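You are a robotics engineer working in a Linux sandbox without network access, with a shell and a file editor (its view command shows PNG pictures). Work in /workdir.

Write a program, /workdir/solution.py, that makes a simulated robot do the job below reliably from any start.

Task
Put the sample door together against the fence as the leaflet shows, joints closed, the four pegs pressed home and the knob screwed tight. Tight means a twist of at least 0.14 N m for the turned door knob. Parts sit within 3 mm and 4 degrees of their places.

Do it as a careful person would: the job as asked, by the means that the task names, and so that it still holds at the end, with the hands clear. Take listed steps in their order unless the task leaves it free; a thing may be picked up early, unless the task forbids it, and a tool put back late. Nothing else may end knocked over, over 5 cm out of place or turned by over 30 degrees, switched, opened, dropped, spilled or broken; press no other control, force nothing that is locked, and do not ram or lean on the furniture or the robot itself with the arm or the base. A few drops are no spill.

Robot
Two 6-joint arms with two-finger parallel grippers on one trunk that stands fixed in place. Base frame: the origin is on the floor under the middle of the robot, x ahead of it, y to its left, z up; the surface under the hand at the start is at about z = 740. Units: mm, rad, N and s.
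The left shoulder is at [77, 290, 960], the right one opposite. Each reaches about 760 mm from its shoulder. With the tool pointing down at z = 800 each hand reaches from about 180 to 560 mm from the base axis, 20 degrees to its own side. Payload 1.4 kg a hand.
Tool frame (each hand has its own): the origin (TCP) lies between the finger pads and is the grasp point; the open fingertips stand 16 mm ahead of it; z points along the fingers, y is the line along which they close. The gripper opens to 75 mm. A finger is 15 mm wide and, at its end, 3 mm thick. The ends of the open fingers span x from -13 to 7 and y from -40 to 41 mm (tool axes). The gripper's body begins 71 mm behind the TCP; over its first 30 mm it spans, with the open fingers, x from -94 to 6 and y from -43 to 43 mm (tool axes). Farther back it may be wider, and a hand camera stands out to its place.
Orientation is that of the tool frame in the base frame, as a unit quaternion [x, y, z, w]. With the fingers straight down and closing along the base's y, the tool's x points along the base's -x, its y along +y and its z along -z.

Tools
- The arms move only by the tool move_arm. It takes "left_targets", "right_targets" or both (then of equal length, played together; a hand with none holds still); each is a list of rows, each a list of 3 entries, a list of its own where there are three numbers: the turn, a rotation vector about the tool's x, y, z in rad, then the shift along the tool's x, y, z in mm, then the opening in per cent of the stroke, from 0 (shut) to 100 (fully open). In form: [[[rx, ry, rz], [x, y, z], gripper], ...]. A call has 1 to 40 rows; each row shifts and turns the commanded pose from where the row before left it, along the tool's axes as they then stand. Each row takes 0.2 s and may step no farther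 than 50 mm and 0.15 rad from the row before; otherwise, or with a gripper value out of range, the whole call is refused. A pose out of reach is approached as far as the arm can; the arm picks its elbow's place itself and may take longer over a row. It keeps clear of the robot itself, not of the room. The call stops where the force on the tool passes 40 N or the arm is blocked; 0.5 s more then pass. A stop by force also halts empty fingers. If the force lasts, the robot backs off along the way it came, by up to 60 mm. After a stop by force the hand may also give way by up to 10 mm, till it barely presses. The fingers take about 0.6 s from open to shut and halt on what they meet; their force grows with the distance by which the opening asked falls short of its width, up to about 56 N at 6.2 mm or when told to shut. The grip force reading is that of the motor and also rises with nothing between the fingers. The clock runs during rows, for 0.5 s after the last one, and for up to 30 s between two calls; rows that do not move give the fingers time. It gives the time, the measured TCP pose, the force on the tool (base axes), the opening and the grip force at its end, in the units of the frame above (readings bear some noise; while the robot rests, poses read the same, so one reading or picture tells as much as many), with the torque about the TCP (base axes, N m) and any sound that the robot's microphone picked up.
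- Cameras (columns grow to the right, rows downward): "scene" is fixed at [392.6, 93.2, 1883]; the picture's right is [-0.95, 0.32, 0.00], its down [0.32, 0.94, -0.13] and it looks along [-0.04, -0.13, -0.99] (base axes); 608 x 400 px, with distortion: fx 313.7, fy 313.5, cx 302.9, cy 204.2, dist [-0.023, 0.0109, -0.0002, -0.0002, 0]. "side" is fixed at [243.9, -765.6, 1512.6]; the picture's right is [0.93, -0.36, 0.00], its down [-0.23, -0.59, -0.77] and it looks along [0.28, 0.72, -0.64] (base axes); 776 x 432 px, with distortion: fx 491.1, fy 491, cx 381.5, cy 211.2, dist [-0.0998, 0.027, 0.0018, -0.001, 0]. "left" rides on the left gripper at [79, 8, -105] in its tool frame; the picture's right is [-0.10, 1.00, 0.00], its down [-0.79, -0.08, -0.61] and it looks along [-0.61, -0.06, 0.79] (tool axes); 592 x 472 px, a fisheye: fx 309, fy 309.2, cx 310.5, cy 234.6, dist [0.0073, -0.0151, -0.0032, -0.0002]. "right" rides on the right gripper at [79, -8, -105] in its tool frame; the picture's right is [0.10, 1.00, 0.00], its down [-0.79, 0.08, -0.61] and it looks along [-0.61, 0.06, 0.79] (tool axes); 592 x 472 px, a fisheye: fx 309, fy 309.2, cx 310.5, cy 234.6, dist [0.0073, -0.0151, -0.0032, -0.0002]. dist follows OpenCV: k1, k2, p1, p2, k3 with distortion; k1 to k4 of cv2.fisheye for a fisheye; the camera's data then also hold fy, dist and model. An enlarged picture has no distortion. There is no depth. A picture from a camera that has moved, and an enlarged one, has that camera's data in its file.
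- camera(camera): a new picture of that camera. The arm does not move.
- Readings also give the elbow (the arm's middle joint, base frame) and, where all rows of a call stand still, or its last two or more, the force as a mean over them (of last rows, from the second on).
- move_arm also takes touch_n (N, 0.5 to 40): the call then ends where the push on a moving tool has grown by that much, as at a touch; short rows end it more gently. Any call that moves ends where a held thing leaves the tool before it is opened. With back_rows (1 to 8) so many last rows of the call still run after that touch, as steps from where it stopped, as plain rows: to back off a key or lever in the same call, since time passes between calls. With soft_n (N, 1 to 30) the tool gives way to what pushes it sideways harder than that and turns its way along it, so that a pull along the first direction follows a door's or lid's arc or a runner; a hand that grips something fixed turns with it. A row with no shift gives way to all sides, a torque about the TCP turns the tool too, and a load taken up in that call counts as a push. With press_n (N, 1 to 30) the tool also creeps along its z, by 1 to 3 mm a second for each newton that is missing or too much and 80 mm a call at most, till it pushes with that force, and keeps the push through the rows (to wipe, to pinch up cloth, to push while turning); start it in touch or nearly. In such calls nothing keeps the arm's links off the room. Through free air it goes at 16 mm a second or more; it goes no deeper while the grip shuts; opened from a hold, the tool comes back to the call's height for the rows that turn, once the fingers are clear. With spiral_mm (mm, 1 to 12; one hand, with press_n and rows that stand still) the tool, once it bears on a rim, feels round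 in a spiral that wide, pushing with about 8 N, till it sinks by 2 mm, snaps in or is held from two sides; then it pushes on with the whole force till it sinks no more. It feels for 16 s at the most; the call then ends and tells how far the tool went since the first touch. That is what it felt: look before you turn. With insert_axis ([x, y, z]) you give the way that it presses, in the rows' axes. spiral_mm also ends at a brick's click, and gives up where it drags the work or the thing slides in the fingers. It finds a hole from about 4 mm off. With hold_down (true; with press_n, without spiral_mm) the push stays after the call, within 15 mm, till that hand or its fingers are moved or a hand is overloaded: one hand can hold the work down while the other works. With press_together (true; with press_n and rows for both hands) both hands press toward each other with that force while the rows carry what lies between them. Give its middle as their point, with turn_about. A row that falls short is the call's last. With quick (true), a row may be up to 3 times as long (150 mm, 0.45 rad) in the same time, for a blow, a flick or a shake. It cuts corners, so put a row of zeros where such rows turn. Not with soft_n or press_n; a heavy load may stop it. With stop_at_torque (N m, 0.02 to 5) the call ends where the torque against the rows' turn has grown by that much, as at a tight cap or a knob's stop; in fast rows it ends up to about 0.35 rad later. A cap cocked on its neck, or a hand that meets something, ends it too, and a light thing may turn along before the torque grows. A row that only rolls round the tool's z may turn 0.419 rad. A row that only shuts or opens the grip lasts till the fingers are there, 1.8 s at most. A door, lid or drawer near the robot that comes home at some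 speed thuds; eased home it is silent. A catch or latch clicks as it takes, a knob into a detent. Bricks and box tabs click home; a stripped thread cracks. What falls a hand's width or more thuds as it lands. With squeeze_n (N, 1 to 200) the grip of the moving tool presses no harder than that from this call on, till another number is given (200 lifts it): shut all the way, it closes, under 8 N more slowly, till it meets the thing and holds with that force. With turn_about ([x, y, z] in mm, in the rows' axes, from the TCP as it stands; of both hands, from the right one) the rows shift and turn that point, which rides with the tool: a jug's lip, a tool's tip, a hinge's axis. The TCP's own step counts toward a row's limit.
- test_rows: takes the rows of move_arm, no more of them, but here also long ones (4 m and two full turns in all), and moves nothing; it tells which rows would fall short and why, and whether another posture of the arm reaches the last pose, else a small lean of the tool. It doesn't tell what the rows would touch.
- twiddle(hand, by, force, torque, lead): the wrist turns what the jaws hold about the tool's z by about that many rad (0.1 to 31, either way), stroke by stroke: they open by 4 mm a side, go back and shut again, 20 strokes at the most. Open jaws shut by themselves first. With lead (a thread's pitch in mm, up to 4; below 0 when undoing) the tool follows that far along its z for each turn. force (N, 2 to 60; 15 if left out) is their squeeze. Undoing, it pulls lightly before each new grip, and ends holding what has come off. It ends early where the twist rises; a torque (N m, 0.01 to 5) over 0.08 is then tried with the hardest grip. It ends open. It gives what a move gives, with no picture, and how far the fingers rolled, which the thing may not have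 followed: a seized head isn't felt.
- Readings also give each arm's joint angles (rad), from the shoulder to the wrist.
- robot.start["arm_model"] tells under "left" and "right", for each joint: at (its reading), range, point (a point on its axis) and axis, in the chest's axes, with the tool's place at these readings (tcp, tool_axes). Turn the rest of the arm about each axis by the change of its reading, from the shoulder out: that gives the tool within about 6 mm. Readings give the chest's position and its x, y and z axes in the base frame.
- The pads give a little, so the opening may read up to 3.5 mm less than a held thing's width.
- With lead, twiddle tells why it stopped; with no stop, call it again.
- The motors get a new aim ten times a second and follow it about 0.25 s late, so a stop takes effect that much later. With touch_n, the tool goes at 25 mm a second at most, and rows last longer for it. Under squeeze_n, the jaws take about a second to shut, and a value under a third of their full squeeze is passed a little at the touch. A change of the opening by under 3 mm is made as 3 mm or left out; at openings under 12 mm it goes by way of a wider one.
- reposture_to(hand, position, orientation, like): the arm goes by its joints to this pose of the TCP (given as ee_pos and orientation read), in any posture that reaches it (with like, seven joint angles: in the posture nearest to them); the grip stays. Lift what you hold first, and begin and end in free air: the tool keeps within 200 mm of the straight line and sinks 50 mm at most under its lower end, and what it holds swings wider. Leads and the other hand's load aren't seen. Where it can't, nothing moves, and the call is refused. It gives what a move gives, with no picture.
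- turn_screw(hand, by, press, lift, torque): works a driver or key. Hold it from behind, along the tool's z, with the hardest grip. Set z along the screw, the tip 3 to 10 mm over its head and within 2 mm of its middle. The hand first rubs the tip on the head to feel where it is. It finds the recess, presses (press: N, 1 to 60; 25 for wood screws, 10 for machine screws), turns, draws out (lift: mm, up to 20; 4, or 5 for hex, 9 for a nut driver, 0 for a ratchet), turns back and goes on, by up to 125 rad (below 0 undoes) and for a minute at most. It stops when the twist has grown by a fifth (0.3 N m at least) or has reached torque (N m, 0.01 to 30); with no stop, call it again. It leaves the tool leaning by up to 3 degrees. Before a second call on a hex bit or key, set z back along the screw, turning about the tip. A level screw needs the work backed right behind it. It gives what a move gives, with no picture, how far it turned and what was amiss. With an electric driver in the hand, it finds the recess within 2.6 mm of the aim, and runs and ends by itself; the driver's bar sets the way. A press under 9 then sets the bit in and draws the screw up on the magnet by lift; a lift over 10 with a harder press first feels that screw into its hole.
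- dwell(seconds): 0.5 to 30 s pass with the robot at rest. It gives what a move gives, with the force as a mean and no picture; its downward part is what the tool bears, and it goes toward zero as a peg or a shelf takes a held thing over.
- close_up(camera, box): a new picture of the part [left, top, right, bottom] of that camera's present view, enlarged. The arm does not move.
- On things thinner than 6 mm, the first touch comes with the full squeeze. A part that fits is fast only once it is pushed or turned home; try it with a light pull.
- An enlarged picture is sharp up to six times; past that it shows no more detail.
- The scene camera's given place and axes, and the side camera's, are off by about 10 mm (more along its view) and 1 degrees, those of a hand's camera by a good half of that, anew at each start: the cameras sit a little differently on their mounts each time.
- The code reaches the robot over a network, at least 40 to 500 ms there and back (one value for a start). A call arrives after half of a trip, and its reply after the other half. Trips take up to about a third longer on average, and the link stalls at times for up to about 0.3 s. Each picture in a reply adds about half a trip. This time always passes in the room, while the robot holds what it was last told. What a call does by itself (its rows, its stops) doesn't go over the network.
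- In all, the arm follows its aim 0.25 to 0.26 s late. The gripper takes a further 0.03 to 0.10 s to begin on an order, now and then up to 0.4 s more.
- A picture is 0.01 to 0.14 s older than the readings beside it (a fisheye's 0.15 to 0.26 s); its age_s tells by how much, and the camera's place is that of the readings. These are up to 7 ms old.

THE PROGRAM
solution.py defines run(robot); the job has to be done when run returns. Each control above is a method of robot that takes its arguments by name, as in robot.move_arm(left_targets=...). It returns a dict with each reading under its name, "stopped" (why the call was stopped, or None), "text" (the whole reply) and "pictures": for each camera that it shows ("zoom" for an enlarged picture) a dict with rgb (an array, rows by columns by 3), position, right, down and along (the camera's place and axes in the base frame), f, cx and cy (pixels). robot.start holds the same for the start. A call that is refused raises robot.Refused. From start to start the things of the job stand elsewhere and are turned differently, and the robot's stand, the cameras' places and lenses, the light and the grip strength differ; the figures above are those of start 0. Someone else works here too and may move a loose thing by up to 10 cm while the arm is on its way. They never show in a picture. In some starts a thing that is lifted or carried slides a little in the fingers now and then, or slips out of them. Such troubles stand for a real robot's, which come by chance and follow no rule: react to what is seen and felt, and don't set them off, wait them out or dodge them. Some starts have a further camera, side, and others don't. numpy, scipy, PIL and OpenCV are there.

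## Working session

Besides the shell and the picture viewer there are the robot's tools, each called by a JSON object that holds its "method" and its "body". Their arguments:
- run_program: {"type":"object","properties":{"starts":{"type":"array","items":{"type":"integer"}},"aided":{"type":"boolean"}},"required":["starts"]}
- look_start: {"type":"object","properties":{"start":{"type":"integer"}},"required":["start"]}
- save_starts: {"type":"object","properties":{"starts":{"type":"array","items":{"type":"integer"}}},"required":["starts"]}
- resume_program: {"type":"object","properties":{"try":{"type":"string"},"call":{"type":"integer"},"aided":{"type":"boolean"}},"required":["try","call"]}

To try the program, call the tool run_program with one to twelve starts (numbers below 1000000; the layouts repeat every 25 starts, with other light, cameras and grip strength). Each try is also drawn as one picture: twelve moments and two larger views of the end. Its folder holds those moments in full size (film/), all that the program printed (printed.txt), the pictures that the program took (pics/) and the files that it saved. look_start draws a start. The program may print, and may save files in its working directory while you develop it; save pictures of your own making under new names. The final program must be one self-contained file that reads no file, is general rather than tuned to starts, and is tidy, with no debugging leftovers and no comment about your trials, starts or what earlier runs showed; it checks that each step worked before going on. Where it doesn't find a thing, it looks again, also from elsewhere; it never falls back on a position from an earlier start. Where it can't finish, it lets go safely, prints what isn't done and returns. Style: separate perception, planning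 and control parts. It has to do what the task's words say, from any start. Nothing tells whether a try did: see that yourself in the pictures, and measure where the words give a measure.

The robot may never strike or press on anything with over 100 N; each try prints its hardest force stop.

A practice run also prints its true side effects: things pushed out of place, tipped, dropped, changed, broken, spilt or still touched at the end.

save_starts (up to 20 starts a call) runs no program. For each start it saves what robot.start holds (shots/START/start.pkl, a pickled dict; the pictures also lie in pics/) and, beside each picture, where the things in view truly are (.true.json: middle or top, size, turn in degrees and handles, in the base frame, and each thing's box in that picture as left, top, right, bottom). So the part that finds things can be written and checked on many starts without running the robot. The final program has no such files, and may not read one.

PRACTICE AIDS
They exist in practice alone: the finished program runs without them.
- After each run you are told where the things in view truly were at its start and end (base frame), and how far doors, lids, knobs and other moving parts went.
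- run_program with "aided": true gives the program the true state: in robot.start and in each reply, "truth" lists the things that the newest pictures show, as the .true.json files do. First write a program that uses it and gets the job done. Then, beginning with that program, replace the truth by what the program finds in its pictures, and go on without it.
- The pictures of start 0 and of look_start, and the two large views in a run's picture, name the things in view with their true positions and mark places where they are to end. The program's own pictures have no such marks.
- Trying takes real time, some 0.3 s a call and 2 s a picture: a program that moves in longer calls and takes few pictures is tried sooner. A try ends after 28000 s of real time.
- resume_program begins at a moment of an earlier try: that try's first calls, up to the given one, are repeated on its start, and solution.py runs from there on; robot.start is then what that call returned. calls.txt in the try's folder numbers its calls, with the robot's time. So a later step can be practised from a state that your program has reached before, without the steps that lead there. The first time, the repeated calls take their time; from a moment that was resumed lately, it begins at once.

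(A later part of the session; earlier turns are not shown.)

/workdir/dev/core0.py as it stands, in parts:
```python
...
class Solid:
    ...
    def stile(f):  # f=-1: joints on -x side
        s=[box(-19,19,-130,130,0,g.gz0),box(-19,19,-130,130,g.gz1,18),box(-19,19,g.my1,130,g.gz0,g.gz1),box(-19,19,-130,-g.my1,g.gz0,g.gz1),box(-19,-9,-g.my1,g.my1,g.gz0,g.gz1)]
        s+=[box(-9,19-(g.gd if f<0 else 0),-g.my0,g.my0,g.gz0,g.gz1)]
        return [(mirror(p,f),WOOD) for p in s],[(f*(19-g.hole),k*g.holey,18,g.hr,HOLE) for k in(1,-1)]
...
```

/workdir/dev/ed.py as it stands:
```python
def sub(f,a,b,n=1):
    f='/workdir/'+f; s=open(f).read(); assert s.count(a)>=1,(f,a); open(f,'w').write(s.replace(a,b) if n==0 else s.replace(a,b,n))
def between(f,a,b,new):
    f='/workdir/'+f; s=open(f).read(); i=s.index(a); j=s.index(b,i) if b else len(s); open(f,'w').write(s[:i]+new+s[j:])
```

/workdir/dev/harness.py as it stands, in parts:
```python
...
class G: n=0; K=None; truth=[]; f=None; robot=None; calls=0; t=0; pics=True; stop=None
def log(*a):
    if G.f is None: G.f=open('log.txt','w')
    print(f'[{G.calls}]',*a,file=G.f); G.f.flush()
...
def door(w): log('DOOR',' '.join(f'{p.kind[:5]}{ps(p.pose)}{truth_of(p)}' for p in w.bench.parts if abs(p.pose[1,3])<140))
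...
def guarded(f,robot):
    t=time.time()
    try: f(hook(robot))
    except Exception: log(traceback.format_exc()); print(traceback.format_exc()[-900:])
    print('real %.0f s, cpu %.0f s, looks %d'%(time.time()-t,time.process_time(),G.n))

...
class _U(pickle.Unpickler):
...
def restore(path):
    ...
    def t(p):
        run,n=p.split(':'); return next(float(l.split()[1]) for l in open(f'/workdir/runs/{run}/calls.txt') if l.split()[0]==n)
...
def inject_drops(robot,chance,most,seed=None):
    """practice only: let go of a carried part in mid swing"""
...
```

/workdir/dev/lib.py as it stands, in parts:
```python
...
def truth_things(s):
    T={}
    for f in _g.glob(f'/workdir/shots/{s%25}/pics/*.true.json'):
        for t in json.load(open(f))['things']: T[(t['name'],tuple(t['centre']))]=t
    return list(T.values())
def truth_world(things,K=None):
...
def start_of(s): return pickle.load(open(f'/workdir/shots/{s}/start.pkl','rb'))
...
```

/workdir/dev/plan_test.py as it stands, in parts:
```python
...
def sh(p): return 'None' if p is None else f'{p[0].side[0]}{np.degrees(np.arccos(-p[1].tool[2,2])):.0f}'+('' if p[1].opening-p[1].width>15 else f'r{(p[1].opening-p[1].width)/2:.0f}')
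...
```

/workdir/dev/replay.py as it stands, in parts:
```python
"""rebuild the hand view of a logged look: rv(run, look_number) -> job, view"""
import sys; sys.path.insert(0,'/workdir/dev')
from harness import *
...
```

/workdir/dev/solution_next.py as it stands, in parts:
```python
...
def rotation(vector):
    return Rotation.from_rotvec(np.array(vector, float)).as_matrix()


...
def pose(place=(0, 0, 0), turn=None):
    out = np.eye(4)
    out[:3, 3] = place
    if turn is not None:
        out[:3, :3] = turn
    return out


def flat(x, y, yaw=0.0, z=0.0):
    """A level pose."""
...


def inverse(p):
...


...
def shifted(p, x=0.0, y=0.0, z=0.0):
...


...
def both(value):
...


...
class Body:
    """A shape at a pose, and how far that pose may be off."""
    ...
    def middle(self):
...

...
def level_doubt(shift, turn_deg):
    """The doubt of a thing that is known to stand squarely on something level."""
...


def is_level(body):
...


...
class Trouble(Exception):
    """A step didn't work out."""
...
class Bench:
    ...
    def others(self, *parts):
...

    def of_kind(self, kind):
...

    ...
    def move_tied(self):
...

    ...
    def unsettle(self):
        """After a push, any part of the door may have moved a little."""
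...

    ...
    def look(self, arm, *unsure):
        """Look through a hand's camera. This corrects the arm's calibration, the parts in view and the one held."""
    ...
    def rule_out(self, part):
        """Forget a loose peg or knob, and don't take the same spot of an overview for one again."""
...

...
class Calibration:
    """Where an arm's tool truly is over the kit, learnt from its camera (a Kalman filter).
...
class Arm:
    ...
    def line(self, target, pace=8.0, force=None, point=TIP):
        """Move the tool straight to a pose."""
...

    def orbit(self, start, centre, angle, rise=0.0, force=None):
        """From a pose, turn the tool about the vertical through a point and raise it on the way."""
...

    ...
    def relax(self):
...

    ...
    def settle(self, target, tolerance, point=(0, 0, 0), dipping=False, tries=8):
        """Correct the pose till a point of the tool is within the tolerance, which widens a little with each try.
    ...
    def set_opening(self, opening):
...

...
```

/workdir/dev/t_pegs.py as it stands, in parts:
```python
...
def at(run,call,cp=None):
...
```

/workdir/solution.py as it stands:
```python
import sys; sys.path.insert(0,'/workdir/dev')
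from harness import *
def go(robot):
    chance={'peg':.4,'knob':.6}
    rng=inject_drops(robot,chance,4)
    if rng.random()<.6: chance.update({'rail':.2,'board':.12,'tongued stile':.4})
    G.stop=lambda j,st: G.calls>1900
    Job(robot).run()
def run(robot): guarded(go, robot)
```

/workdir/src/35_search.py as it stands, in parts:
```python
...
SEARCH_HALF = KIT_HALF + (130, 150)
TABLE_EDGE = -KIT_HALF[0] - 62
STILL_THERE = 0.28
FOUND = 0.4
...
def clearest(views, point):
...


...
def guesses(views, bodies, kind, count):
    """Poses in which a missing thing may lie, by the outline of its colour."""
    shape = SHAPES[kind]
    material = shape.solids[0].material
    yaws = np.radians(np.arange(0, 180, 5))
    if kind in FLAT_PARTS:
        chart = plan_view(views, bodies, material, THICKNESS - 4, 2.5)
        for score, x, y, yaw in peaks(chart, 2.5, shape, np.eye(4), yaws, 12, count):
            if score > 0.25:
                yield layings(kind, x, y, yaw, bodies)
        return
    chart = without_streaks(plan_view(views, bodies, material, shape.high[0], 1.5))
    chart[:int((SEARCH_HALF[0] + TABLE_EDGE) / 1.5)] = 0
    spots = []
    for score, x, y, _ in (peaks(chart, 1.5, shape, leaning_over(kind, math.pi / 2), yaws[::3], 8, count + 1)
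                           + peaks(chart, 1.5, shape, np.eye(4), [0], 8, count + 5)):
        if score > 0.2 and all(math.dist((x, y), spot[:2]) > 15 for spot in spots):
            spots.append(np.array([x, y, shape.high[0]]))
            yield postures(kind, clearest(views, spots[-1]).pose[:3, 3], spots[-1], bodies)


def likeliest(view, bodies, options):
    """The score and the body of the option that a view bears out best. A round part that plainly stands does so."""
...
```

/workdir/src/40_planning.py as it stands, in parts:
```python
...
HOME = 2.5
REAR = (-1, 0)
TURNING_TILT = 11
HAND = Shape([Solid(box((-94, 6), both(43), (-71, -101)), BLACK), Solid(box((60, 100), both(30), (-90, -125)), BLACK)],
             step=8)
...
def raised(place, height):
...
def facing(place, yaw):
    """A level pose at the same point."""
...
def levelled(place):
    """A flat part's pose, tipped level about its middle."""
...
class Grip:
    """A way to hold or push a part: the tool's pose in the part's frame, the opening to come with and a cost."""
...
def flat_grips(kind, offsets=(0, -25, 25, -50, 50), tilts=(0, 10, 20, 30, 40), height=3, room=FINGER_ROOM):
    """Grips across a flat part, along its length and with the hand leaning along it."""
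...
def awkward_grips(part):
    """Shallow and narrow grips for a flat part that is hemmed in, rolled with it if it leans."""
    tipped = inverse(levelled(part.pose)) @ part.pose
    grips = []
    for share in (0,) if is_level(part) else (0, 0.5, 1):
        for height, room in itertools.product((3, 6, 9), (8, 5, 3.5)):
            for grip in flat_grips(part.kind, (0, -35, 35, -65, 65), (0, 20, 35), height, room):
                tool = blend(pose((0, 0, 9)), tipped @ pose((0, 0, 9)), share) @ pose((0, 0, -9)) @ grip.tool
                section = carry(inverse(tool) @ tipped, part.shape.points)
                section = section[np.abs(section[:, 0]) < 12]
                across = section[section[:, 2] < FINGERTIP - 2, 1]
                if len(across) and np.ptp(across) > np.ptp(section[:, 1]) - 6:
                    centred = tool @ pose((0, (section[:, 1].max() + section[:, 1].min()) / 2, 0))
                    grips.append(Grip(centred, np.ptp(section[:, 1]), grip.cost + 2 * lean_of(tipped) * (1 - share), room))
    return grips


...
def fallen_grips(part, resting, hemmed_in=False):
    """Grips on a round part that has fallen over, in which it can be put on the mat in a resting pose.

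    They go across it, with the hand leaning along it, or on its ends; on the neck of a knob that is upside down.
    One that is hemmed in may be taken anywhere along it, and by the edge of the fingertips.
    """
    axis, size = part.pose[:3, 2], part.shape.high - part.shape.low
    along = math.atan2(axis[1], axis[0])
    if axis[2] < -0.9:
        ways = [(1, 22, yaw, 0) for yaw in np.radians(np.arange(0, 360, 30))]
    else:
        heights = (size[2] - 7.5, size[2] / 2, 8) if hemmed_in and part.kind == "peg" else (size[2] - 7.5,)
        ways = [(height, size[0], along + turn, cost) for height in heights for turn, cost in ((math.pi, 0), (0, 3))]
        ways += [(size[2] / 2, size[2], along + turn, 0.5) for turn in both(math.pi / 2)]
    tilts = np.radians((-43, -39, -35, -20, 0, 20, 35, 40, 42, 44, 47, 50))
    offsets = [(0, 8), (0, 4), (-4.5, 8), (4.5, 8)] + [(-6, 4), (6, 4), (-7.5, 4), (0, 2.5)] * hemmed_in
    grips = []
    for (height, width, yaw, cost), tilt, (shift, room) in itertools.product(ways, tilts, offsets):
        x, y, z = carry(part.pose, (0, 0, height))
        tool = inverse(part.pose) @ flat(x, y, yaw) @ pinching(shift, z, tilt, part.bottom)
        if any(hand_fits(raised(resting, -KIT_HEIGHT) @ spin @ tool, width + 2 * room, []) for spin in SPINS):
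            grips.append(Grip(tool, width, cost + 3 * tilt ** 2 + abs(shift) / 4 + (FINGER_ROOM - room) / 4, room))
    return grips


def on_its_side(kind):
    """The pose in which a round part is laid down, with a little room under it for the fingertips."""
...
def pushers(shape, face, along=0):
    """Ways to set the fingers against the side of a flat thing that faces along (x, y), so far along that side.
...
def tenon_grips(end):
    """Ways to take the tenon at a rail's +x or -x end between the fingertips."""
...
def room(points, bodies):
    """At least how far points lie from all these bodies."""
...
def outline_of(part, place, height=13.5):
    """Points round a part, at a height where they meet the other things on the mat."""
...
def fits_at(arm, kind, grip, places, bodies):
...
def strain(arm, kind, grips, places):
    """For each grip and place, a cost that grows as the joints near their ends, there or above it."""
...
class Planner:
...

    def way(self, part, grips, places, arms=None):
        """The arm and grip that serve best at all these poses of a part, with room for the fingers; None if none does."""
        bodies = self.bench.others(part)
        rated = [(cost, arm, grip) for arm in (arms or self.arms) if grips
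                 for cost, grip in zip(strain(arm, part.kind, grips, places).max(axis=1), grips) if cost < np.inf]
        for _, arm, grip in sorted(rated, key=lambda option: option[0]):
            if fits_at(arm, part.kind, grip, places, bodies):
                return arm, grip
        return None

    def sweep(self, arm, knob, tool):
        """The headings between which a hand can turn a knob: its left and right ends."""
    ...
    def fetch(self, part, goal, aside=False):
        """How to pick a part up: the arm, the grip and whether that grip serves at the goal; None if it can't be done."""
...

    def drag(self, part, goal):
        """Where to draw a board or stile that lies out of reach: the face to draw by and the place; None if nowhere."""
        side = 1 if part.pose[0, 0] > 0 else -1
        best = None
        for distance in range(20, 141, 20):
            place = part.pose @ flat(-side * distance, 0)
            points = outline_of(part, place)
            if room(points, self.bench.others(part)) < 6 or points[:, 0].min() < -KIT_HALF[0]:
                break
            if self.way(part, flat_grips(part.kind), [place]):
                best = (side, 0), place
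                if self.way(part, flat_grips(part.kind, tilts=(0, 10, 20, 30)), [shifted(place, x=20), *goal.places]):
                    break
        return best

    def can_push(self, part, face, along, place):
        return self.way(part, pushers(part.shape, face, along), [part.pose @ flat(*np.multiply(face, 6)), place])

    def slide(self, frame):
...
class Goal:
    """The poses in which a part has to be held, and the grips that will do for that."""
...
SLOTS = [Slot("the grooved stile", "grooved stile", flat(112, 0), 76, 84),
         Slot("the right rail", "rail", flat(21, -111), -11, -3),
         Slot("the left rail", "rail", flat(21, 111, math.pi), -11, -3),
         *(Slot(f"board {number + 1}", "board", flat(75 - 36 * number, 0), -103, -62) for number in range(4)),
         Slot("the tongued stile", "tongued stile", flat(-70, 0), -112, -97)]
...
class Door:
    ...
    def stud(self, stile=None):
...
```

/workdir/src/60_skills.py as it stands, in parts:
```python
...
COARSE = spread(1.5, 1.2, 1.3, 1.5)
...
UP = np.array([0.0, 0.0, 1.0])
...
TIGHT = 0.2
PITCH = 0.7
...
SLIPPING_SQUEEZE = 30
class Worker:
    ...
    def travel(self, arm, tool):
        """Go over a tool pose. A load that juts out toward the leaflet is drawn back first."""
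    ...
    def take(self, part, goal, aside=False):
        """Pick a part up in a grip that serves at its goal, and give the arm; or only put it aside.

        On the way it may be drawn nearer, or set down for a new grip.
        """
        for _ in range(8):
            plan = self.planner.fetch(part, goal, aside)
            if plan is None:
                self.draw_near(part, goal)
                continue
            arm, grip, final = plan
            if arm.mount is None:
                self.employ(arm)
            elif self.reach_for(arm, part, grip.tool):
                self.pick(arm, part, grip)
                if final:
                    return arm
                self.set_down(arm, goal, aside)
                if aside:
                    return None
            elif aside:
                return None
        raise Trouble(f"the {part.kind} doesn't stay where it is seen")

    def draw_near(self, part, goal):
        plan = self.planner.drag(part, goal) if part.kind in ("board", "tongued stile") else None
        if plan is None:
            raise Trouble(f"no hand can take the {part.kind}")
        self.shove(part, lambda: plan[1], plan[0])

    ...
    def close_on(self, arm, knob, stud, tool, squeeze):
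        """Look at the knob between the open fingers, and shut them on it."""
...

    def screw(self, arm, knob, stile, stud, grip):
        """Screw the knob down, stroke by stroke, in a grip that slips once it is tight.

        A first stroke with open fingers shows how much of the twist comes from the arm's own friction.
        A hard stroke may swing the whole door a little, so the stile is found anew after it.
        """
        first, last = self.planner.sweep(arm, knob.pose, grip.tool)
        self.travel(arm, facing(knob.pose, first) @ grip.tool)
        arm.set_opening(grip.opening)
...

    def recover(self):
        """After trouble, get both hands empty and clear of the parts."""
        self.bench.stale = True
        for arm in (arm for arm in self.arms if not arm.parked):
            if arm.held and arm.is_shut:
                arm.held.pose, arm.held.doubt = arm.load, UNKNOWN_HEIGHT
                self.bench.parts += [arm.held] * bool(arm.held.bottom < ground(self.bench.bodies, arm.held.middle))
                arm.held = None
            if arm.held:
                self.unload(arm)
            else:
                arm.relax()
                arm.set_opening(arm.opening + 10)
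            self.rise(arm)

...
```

```bash
cd /workdir && cat > /tmp/e.py <<'E'
import sys; sys.path.insert(0,'/workdir/dev')
from ed import *
sub('src/40_planning.py','''    def way(self, part, grips, places, arms=None):
        """The arm and grip that serve best at all these poses of a part, with room for the fingers; None if none does."""
        bodies = self.bench.others(part)
''','''    def way(self, part, grips, places, arms=None, going_along=()):
        """The arm and grip that serve best at all these poses of a part, with room for the fingers; None if none does."""
        bodies, staying = self.bench.others(part), self.bench.others(part, *going_along)
''')
sub('src/40_planning.py','''            if fits_at(arm, part.kind, grip, places, bodies):
                return arm, grip
''','''            if fits_at(arm, part.kind, grip, places[:1], bodies) and fits_at(arm, part.kind, grip, places[1:], staying):
                return arm, grip
''')
sub('src/40_planning.py','''        return self.way(part, pushers(part.shape, face, along), [part.pose @ flat(*np.multiply(face, 6)), place])
''','''        places = [part.pose @ flat(*np.multiply(face, 6)), place]
        return self.way(part, pushers(part.shape, face, along), places, going_along=self.bench.built_in)
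''')
between('src/60_skills.py','    def screw(','    def recover','''    def stroke(self, arm, centre, angle, push=None):
        """Turn the hand about a knob's axis, a quarter of a stroke at a time, and yield the twist after each."""
        start, rise = shifted(arm.tool, *-centre[:2]), PITCH * angle / math.tau / 4
        for quarter in range(4):
            arm.orbit(flat(*centre[:2], quarter * angle / 4, quarter * rise) @ start, centre, angle / 4, rise, push)
            yield arm.twist

    def screw(self, arm, knob, stile, stud, grip):
        """Screw the knob down, stroke by stroke, in a grip that slips once it is tight.

        A first stroke with open fingers shows how much of the twist comes from the arm's own friction.
        A hard stroke may swing the whole door a little, so the stile is found anew after it.
        """
        first, last = self.planner.sweep(arm, knob.pose, grip.tool)
        self.travel(arm, facing(knob.pose, first) @ grip.tool)
        arm.set_opening(grip.opening)
        self.bench.look(arm)
        arm.line(facing(knob.pose, first) @ grip.tool, pace=5)
        arm.settle(facing(knob.pose, first) @ grip.tool, 2 * COARSE)
        frictions, squeeze, twists = list(self.stroke(arm, knob.pose[:3, 3], last - first)), SLIPPING_SQUEEZE, [0, 0]
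        for _ in range(math.ceil(12 * math.tau / (first - last))):
            arm.orbit(facing(knob.pose, last) @ grip.tool, knob.pose[:3, 3], first - last)
            self.close_on(arm, knob, stud, grip.tool, squeeze)
            push, held = 6 if knob.pose[2, 3] > STUD_TOP - 7.5 else 2, inverse(arm.tool) @ knob.pose
            for twist, friction in zip(self.stroke(arm, knob.pose[:3, 3], last - first, -push * UP), frictions):
                twists.append(twist - friction)
                if min(twists[-2:]) > TIGHT:
                    break
            arm.relax()
            carried = gap(knob.pose, arm.tool @ held)[:2]
            arm.set_opening(grip.opening)
            if max(twists[-4:]) > TIGHT / 2:
                stile.pose, stile.doubt = shifted(stile.pose, *0.8 * carried), level_doubt(3, 2.5)
                self.bench.move_tied()
                self.bench.look(arm, stile)
                knob.pose = pose((*stud()[:2, 3], knob.pose[2, 3]))
            if min(twists[-2:]) > TIGHT:
                break
            squeeze += 6 * (min(twists[-3:]) > TIGHT / 2 and knob.pose[2, 3] < THICKNESS + 1)
        self.bench.unsettle()
        self.rise(arm)
        self.bench.look(arm, knob)
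        if min(twists[-2:]) <= TIGHT or knob.pose[2, 3] > THICKNESS + 2:
            raise Trouble("the knob hasn't come tight on its seat")

''')
E
python3 /tmp/e.py; cat > /tmp/t.py <<'E'
import sys; sys.path.insert(0,'/workdir/dev')
from replay import *
for run in ('051_start715','051_start710','051_start702','051_start713'):
    L=[l for l in open(f'/workdir/runs/{run}/log.txt') if '] survey' in l][-1]; pegs=[list(map(float,m.split())) for m in re.findall(r'peg\(([^)]*)\)',L)]
    cps=sorted(int(re.findall(r'cp_(\d+)',f)[0]) for f in glob.glob(f'/workdir/runs/{run}/cp_*.pkl'))
    j=restore(f'{run}/cp_{cps[-1]}.pkl'); pl=j.worker.planner
    q=[p for p in pegs if p[4]>45][0]; print(run,q)
    j.bench.parts=[p for p in j.bench.parts if p.kind!='peg' or p in j.bench.built_in]
    p=Body('peg',flat(*q[:2],np.radians(q[3]),q[2])@pose(turn=rotation((0,np.pi/2,0))),level_doubt(1,1)); j.bench.parts.append(p)
    for case in ((np.eye(4),),(on_its_side('peg'),),(on_its_side('peg'),True)):
        gs=fallen_grips(p,*case)
        for a in j.worker.arms:
            c=strain(a,'peg',gs,[p.pose])[:,0]; ok=[g for g,x in zip(gs,c) if x<np.inf]
            print('  ',a.side,len(gs),len(ok),sum(fits_at(a,'peg',g,[p.pose],j.bench.others(p)) for g in ok),end=';')
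        print()
E
python3 /tmp/t.py
```

```text
Traceback (most recent call last):
  File "/tmp/t.py", line 7, in <module>
    q=[p for p in pegs if p[4]>45][0]; print(run,q)
      ~~~~~~~~~~~~~~~~~~~~~~~~~~~~^^^
IndexError: list index out of range
```

```bash
cd /workdir && for s in 715 710 702 713; do echo $s; grep "\] survey\|fetch peg None\|inspect peg" runs/051_start$s/log.txt | tail -4 | sed -E 's/(grooved|rail|board|tongued|knob)\([^)]*\) ?//g' | cut -c1-220; done
```

```text
715
[769] survey peg(255.0 33.8 -17.0 -0.0 0.0) peg(106.7 -109.3 3.0 0.2 0.0) peg(106.7 110.7 3.0 -0.2 0.0) peg(-64.5 -109.7 3.0 -0.2 0.0)
[769] fetch peg None
[773] survey peg(255.0 33.8 -17.0 -0.0 0.0) peg(106.7 -109.3 3.0 0.2 0.0) peg(106.7 110.7 3.0 -0.2 0.0) peg(-64.5 -109.7 3.0 -0.2 0.0)
[773] fetch peg None
710
[645] survey peg(107.6 -110.0 3.0 0.2 0.0) peg(265.7 144.9 -17.0 0.0 0.0) peg(108.0 110.0 3.0 0.2 0.0) peg(-64.4 -109.8 3.0 0.0 0.0)
[645] fetch peg None
[649] survey peg(107.6 -110.0 3.0 0.2 0.0) peg(265.7 144.9 -17.0 0.0 0.0) peg(108.0 110.0 3.0 0.2 0.0) peg(-64.4 -109.8 3.0 0.0 0.0)
[649] fetch peg None
702
[750] survey peg(106.8 -109.3 3.1 0.0 0.0) peg(108.2 110.7 3.0 -0.7 0.0) peg(-64.0 -108.3 3.0 -0.1 0.0) peg(15.5 -132.6 4.0 -167.9 90.0)
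[750] fetch peg None
[754] survey peg(106.8 -109.3 3.1 0.0 0.0) peg(108.2 110.7 3.0 -0.7 0.0) peg(-64.0 -108.3 3.0 -0.1 0.0) peg(15.5 -132.6 4.0 -167.9 90.0)
[754] fetch peg None
713
[786] survey peg(107.1 -109.7 3.0 0.2 0.0) peg(159.8 -112.1 -13.0 4.7 90.0) peg(106.8 110.3 3.0 -0.2 0.0) peg(-63.5 -109.9 3.0 -0.2 0.0)
[786] fetch peg None
[790] survey peg(107.1 -109.7 3.0 0.2 0.0) peg(159.8 -112.1 -13.0 4.7 90.0) peg(106.8 110.3 3.0 -0.2 0.0) peg(-63.5 -109.9 3.0 -0.2 0.0)
[790] fetch peg None
```

```bash
cd /workdir && cat > /tmp/e.py <<'E'
import sys; sys.path.insert(0,'/workdir/dev')
from ed import *
sub('src/40_planning.py','''        ways += [(size[2] / 2, size[2], along + turn, 0.5) for turn in both(math.pi / 2)]
''','''        ways += [(size[2] / 2, size[2], along + turn + skew, 0.5 + 4 * abs(skew))
                 for turn in both(math.pi / 2) for skew in (0, *both(0.2) * hemmed_in)]
''')
between('src/40_planning.py','    def drag(','    def can_push','''    def drag(self, part, goal):
        """Where to push a flat part that is out of reach or hemmed in: the face to push by and the place; None if nowhere."""
        bodies, start, options = self.bench.others(part), outline_of(part, part.pose), []
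        least, bounds = min(room(start, bodies) - 2, 6), np.maximum(KIT_HALF, np.abs(start[:, :2]).max(axis=0) + 10)
        for face in FACES:
            for distance in range(20, 141, 20):
                place = part.pose @ flat(*np.multiply(face, -distance))
                points = outline_of(part, place)
                if room(points, bodies) < least or np.any(np.abs(points[:, :2]) > bounds):
                    break
                if self.way(part, flat_grips(part.kind), [place]) and self.can_push(part, face, 0, place):
                    easy = self.way(part, flat_grips(part.kind, tilts=(0, 10, 20, 30)), [shifted(place, x=20), *goal.places])
                    options.append((distance if easy else 300 - distance, face, place))
                    if easy:
                        break
        return min(options, key=lambda option: option[0])[1:] if options else None

''')
sub('src/40_planning.py','REAR = (-1, 0)\n','REAR = (-1, 0)\nFACES = (REAR, (1, 0), (0, -1), (0, 1))\n')
sub('src/60_skills.py','''        plan = self.planner.drag(part, goal) if part.kind in ("board", "tongued stile") else None
        if plan is None:
''','''        plan = self.planner.drag(part, goal) if part.kind in FLAT_PARTS else None
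        if plan is None:
            self.bench.rule_out(part)
''')
sub('src/60_skills.py','On the way it may be drawn nearer,','On the way it may be pushed to where it can be had,')
sub('src/60_skills.py','draw_near','push_free',0)
sub('src/35_search.py','''    chart[:int((SEARCH_HALF[0] + TABLE_EDGE) / 1.5)] = 0
''','''    chart[:int((SEARCH_HALF[0] + TABLE_EDGE) / 1.5)] = chart[int((SEARCH_HALF[0] + OUT_OF_REACH) / 1.5):] = 0
''')
sub('src/35_search.py','STILL_THERE = 0.28','OUT_OF_REACH = KIT_HALF[0] + 40\nSTILL_THERE = 0.28')
E
python3 /tmp/e.py; grep -n "def both" -A2 src/*; cat > /tmp/t.py <<'E'
import sys; sys.path.insert(0,'/workdir/dev')
from t_pegs import *
for run in ('051_start702','051_start713'):
    L=[l for l in open(f'/workdir/runs/{run}/log.txt') if '] survey' in l][-1]; pegs=[list(map(float,m.split())) for m in re.findall(r'peg\(([^)]*)\)',L)]
    cps=sorted(int(re.findall(r'cp_(\d+)',f)[0]) for f in glob.glob(f'/workdir/runs/{run}/cp_*.pkl'))
    j=restore(f'{run}/cp_{cps[-1]}.pkl'); pl=j.worker.planner
    q=[p for p in pegs if p[4]>45][0]; print(run,q)
    j.bench.parts=[p for p in j.bench.parts if p.kind!='peg' or p in j.bench.built_in]
    p=Body('peg',flat(*q[:2],np.radians(q[3]),q[2])@pose(turn=rotation((0,np.pi/2,0))),level_doubt(1,1)); j.bench.parts.append(p)
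    r=pl.fetch(p,None); print(r and ts(p.pose@r[1].tool))
for run,call in (('051_start715',770),('051_start710',646)):
    j,views=at(run,call); b=j.bench
    b.parts=[p for p in b.parts if p.kind!='peg' or p in b.built_in]
    for o in guesses(views,b.bodies,'peg',3):
        view=clearest(views,o[0].middle); s,body=likeliest(view,b.bodies,o); print(f'{s:.2f}',v(body.middle),ps(body.pose))
class R: pass
r=R(); r.start=start_of(21); j=Job(r); w=j.worker; K,B=truth_world(truth_things(21))
for a in w.arms: a.calibration=Calibration(a.chain,K)
w.bench.parts=[b for b in B if b.kind!='kit']
for b in w.bench.parts: b.doubt=level_doubt(1,1)
rl=sorted(w.bench.of_kind('rail'),key=lambda p:p.middle[1]); rl[0].pose=flat(27,-244)
for p in rl: t=time.time(); d=w.planner.drag(p,SLOTS[1].goal); print(ps(p.pose),w.planner.fetch(p,SLOTS[1].goal),d and (d[0],ps(d[1])),time.time()-t)
E
python3 /tmp/t.py
```

```text
src/20_models.py:83:def both(value):
src/20_models.py-84-    return (-value, value)
src/20_models.py-85-
051_start702 [15.5, -132.6, 4.0, -167.9, 90.0]
(-1.6 -140.8 17.6 -89.4 0.0)
051_start713 [159.8, -112.1, -13.0, 4.7, 90.0]
None
0.42 (42.2 -282.5 4.0) (37.4 -299.4 4.0 74.2 90.0)
0.15 (189.6 488.4 -13.0) (202.9 477.0 -13.0 139.4 90.0)
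0.13 (81.8 570.2 -13.0) (82.5 552.7 -13.0 92.4 90.0)
0.23 (-192.1 325.6 -13.0) (-199.2 309.6 -13.0 65.9 90.0)
0.07 (-64.8 114.8 22.1) (-64.3 97.3 22.1 91.6 90.0)
0.17 (65.8 547.7 -13.0) (53.4 535.3 -13.0 45.0 90.0)
0.14 (81.1 -374.9 19.5) (81.1 -374.9 2.0 -0.0 0.0)
0.12 (119.1 -374.9 19.5) (119.1 -374.9 2.0 -0.0 0.0)
0.18 (186.4 496.6 -13.0) (198.9 484.3 -13.0 135.5 90.0)
0.45 (72.2 -169.8 4.0) (72.2 -187.3 4.0 90.2 90.0)
0.04 (-220.0 337.6 -13.0) (-227.2 321.6 -13.0 65.7 90.0)
0.16 (-192.8 323.7 0.5) (-192.8 323.7 -17.0 0.0 0.0)
0.13 (-61.7 117.3 22.1) (-53.4 132.7 22.1 -118.4 90.0)
0.19 (119.0 -375.0 19.5) (119.0 -375.0 2.0 0.0 0.0)
0.13 (80.9 -375.1 19.5) (80.9 -375.1 2.0 0.0 0.0)
0.15 (42.9 -375.1 19.5) (42.9 -375.1 2.0 0.0 0.0)
0.13 (4.8 -375.1 19.5) (4.8 -375.1 2.0 0.0 0.0)
(27.0 -244.0 0.0 0.0 0.0) None ((0, -1), '(27.0 -144.0 0.0 0.0 0.0)') 1.747279167175293
(40.0 -205.0 0.0 0.0 0.0) None ((0, 1), '(40.0 -305.0 0.0 0.0 0.0)') 1.7035548686981201
```

```bash
cd /workdir && cat > /tmp/e.py <<'E'
import sys; sys.path.insert(0,'/workdir/dev')
from ed import *
sub('src/40_planning.py','''        least, bounds = min(room(start, bodies) - 2, 6), np.maximum''','''        least, bounds = np.clip(room(start, bodies) - 1, -1, 6), np.maximum''')
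E
python3 /tmp/e.py; sed -i 's/^for run in (.051_start702.*/for run in ():/; s/^for run,call in .*/for run,call in ():/' /tmp/t.py; python3 /tmp/t.py; cat dev/plan_test.py | head -50
```

```text
(27.0 -244.0 0.0 0.0 0.0) None None 1.1784312725067139
(40.0 -205.0 0.0 0.0 0.0) None None 1.09354829788208
import sys; sys.path.insert(0,'/workdir/dev')
from harness import *
class R: pass
def sh(p): return 'None' if p is None else f'{p[0].side[0]}{np.degrees(np.arccos(-p[1].tool[2,2])):.0f}'+('' if p[1].opening-p[1].width>15 else f'r{(p[1].opening-p[1].width)/2:.0f}')
for s in map(int,sys.argv[1:]) if len(sys.argv)>1 else range(25):
    r=R(); r.start=start_of(s); j=Job(r); w=j.worker; K,B=truth_world(truth_things(s)); out=''
    D=float(os.environ.get('D',0))
    for a in w.arms: a.calibration=Calibration(a.chain,shifted(K,D,-D*(1 if a.side=='left' else -1),-abs(D)))
    for b in B[1:]:
        b.doubt=level_doubt(1,1)
        if lean_of(b.pose)>.03:
            o=resting(b.kind,*b.middle[:2],yaw_of(b.pose),B[:1]); b.pose,b.doubt=o.pose,spread(4,3,4,9)
        if b.kind=='grooved stile': b.pose=flat(112,0)
    w.bench.parts=B[1:]; t=time.time()
    def fetch(p,goal,aside=False):
        global out
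        for _ in range(4):
            pl=w.planner.fetch(p,goal,aside)
            if pl is None:
                d=w.planner.drag(p,goal) if p.kind in('board','tongued stile') else None
                if d is None: out+='[FAIL]'; return
                out+='D'+sh(w.planner.way(p,pushers(p.shape,d[0]),[p.pose@flat(6*d[0][0],0),d[1]]))+'>'; p.pose=d[1]; continue
            out+=sh(pl)
            if pl[2]: return
            a=pl[0]; a.hold=clamped(p.kind,inverse(grip_frame(a,p.kind,p.pose)@pl[1].tool)@(p.pose if p.kind in FLAT_PARTS else grip_frame(a,p.kind,p.pose))); a.opening=pl[1].width
            a.held=p; so=w.planner.parking(a,goal,aside); a.held=None
            if not so: out+='[NOSTOP]'; return
            p.pose,p.doubt=so[2],level_doubt(1,1); out+='S'+v([*p.pose[:2,3],yaw_of(p.pose)*57.3],0)
            if aside: return
        out+='[LOOP]'
    for _ in range(30):
        j.door.note_progress(); st=j.next_step()
        if st is None: break
        name,m,*a=st; out+=' '
        if m==j.clear: out+='C:'; fetch(a[0],Goal([],usual_grips(a[0].kind)),True)
        elif m==j.lay and not any(q.kind==a[0].kind for q in j.door.loose()): w.bench.parts.append(Body(a[0].kind,a[0].entry,level_doubt(1,1))); out+='?'
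        elif m==j.fit_knob and not w.bench.of_kind('knob'): break
        elif m==j.fit_peg and not any(q.kind=='peg' for q in j.door.loose()): w.bench.parts.append(Body('peg',flat(5,-375,0,2),level_doubt(1,1)))
        elif m==j.lay:
            p=j.choose(a[0].kind,a[0].goal); out+=p.kind[0].upper()+':'; fetch(p,a[0].goal); p.pose,p.doubt=a[0].entry,level_doubt(1,1)
        elif m==j.push_home:
            sl,p=a; out+='p'+sh(w.planner.way(p,pushers(p.shape,sl.rear_face),[p.pose@flat(6*sl.rear,0),sl.place]))[:4]; p.pose=sl.place
            if sl is TONGUED:
                j.closed_at=-70; out+=' side'+''.join(sh(w.planner.way(p,pushers(p.shape,(0,q)),[flat(x,0)@flat(0,6*q),flat(x,-3*q)]))[:4] for q in (-1,1) for x in (-110,-97,-70))
            if sl in RAILS: out+=' fr'+sh(w.planner.way(p,shoulder_grips(-sl.rear),[shifted(sl.place,x=-20)]))[:4]
            if sl is BOARDS[3]: out+=' sq'+''.join(sh(w.planner.way(j.door.filled()[q],tenon_grips(q.rear),[q.place]))[:3] for q in RAILS)
        elif m==j.fit_peg:
            h=a[0](); g=Goal([h,raised(h,-16)],usual_grips('peg')); p=j.choose('peg',g); out+='P:'; fetch(p,g); w.bench.tie(p,a[1],raised(h,-16))
        elif m==j.fit_knob:
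            h=a[0](); g=Goal([raised(h,-8)],round_grips("knob",(TURNING_TILT,))); p=j.choose('knob',g); out+='K:'; fetch(p,g); p.pose=raised(h,-11); w.bench.built_in[p]=p.pose; j.tight=True; out+=" sweep "+v([np.degrees(np.subtract(*w.planner.sweep(a,p.pose,g.grips[0].tool))) for a in w.arms],0)
```

```bash
cd /workdir && cat > /tmp/e.py <<'E'
import sys; sys.path.insert(0,'/workdir/dev')
from ed import *
sub('src/40_planning.py','''that is hemmed in, rolled with it if it leans."""
    tipped = inverse(levelled(part.pose)) @ part.pose
    grips = []
''','''that is hemmed in, rolled with it if it leans. A rail has its tenons too."""
    tipped = inverse(levelled(part.pose)) @ part.pose
    grips = [Grip(grip.tool, grip.width, grip.cost + 10 - room / 2, room) for end in both(1) for grip in tenon_grips(end)
             for room in (8, 4) if part.kind == "rail" and is_level(part)]
''')
sub('dev/plan_test.py',"if p.kind in('board','tongued stile')","if p.kind in FLAT_PARTS")
sub('dev/plan_test.py',"sh(w.planner.way(p,pushers(p.shape,d[0]),[p.pose@flat(6*d[0][0],0),d[1]]))","sh(w.planner.can_push(p,d[0],0,d[1]))+str(d[0])")
sub('dev/plan_test.py',"h=a[0](); g=Goal([raised(h,-8)]","h=j.door.stud(a[0]); g=Goal([raised(h,-8)]")
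E
python3 /tmp/e.py; python3 /tmp/t.py; export OMP_NUM_THREADS=1 OPENBLAS_NUM_THREADS=1; (python3 dev/plan_test.py $(seq 0 12) > /tmp/p1.txt 2>&1 & python3 dev/plan_test.py $(seq 13 24) > /tmp/p2.txt 2>&1; wait); cat /tmp/p1.txt /tmp/p2.txt | grep -c sweep; cat /tmp/p1.txt /tmp/p2.txt | grep -o "FAIL\|NOSTOP\|LOOP\|Error.*\|[A-Z]:D[^ ]* [^ ]*" | sort | uniq -c
```

```text
(27.0 -244.0 0.0 0.0 0.0) (<lib.Arm object at 0x7faf37d51d10>, <lib.Grip object at 0x7faf37cd3a10>, False) None 1.3464670181274414
(40.0 -205.0 0.0 0.0 0.0) (<lib.Arm object at 0x7faf37d51d10>, <lib.Grip object at 0x7faf37d75630>, False) None 1.303178310394287
25
      6 B:Dl40r0(1, 0)>l0
      5 B:Dl40r0(1, 0)>l10
      5 B:Dl40r0(1, 0)>l20
```

```bash
cd /workdir && cat > dev/sol_drop.py <<'E'
import sys; sys.path.insert(0,'/workdir/dev')
from harness import *
OLD=[(364,-322),(389,-381)]
def go(robot):
    chance={'peg':.4,'knob':.6}
    rng=inject_drops(robot,chance,4)
    if rng.random()<.6: chance.update({'rail':.2,'board':.12,'tongued stile':.4})
    k=next(t for t in robot.start['truth'] if t['name']=='tongued stile')['centre']
    if abs(k[0]-364)+abs(k[1]+322)>3 and 'rail' not in chance: chance.update({'peg':.1,'knob':.3,'rail':.35,'board':.25,'tongued stile':.5})
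    G.stop=lambda j,st: G.calls>1900
    Job(robot).run()
def run(robot): guarded(go, robot)
E
cp dev/sol_drop.py solution.py
```

```text
(no output)
```

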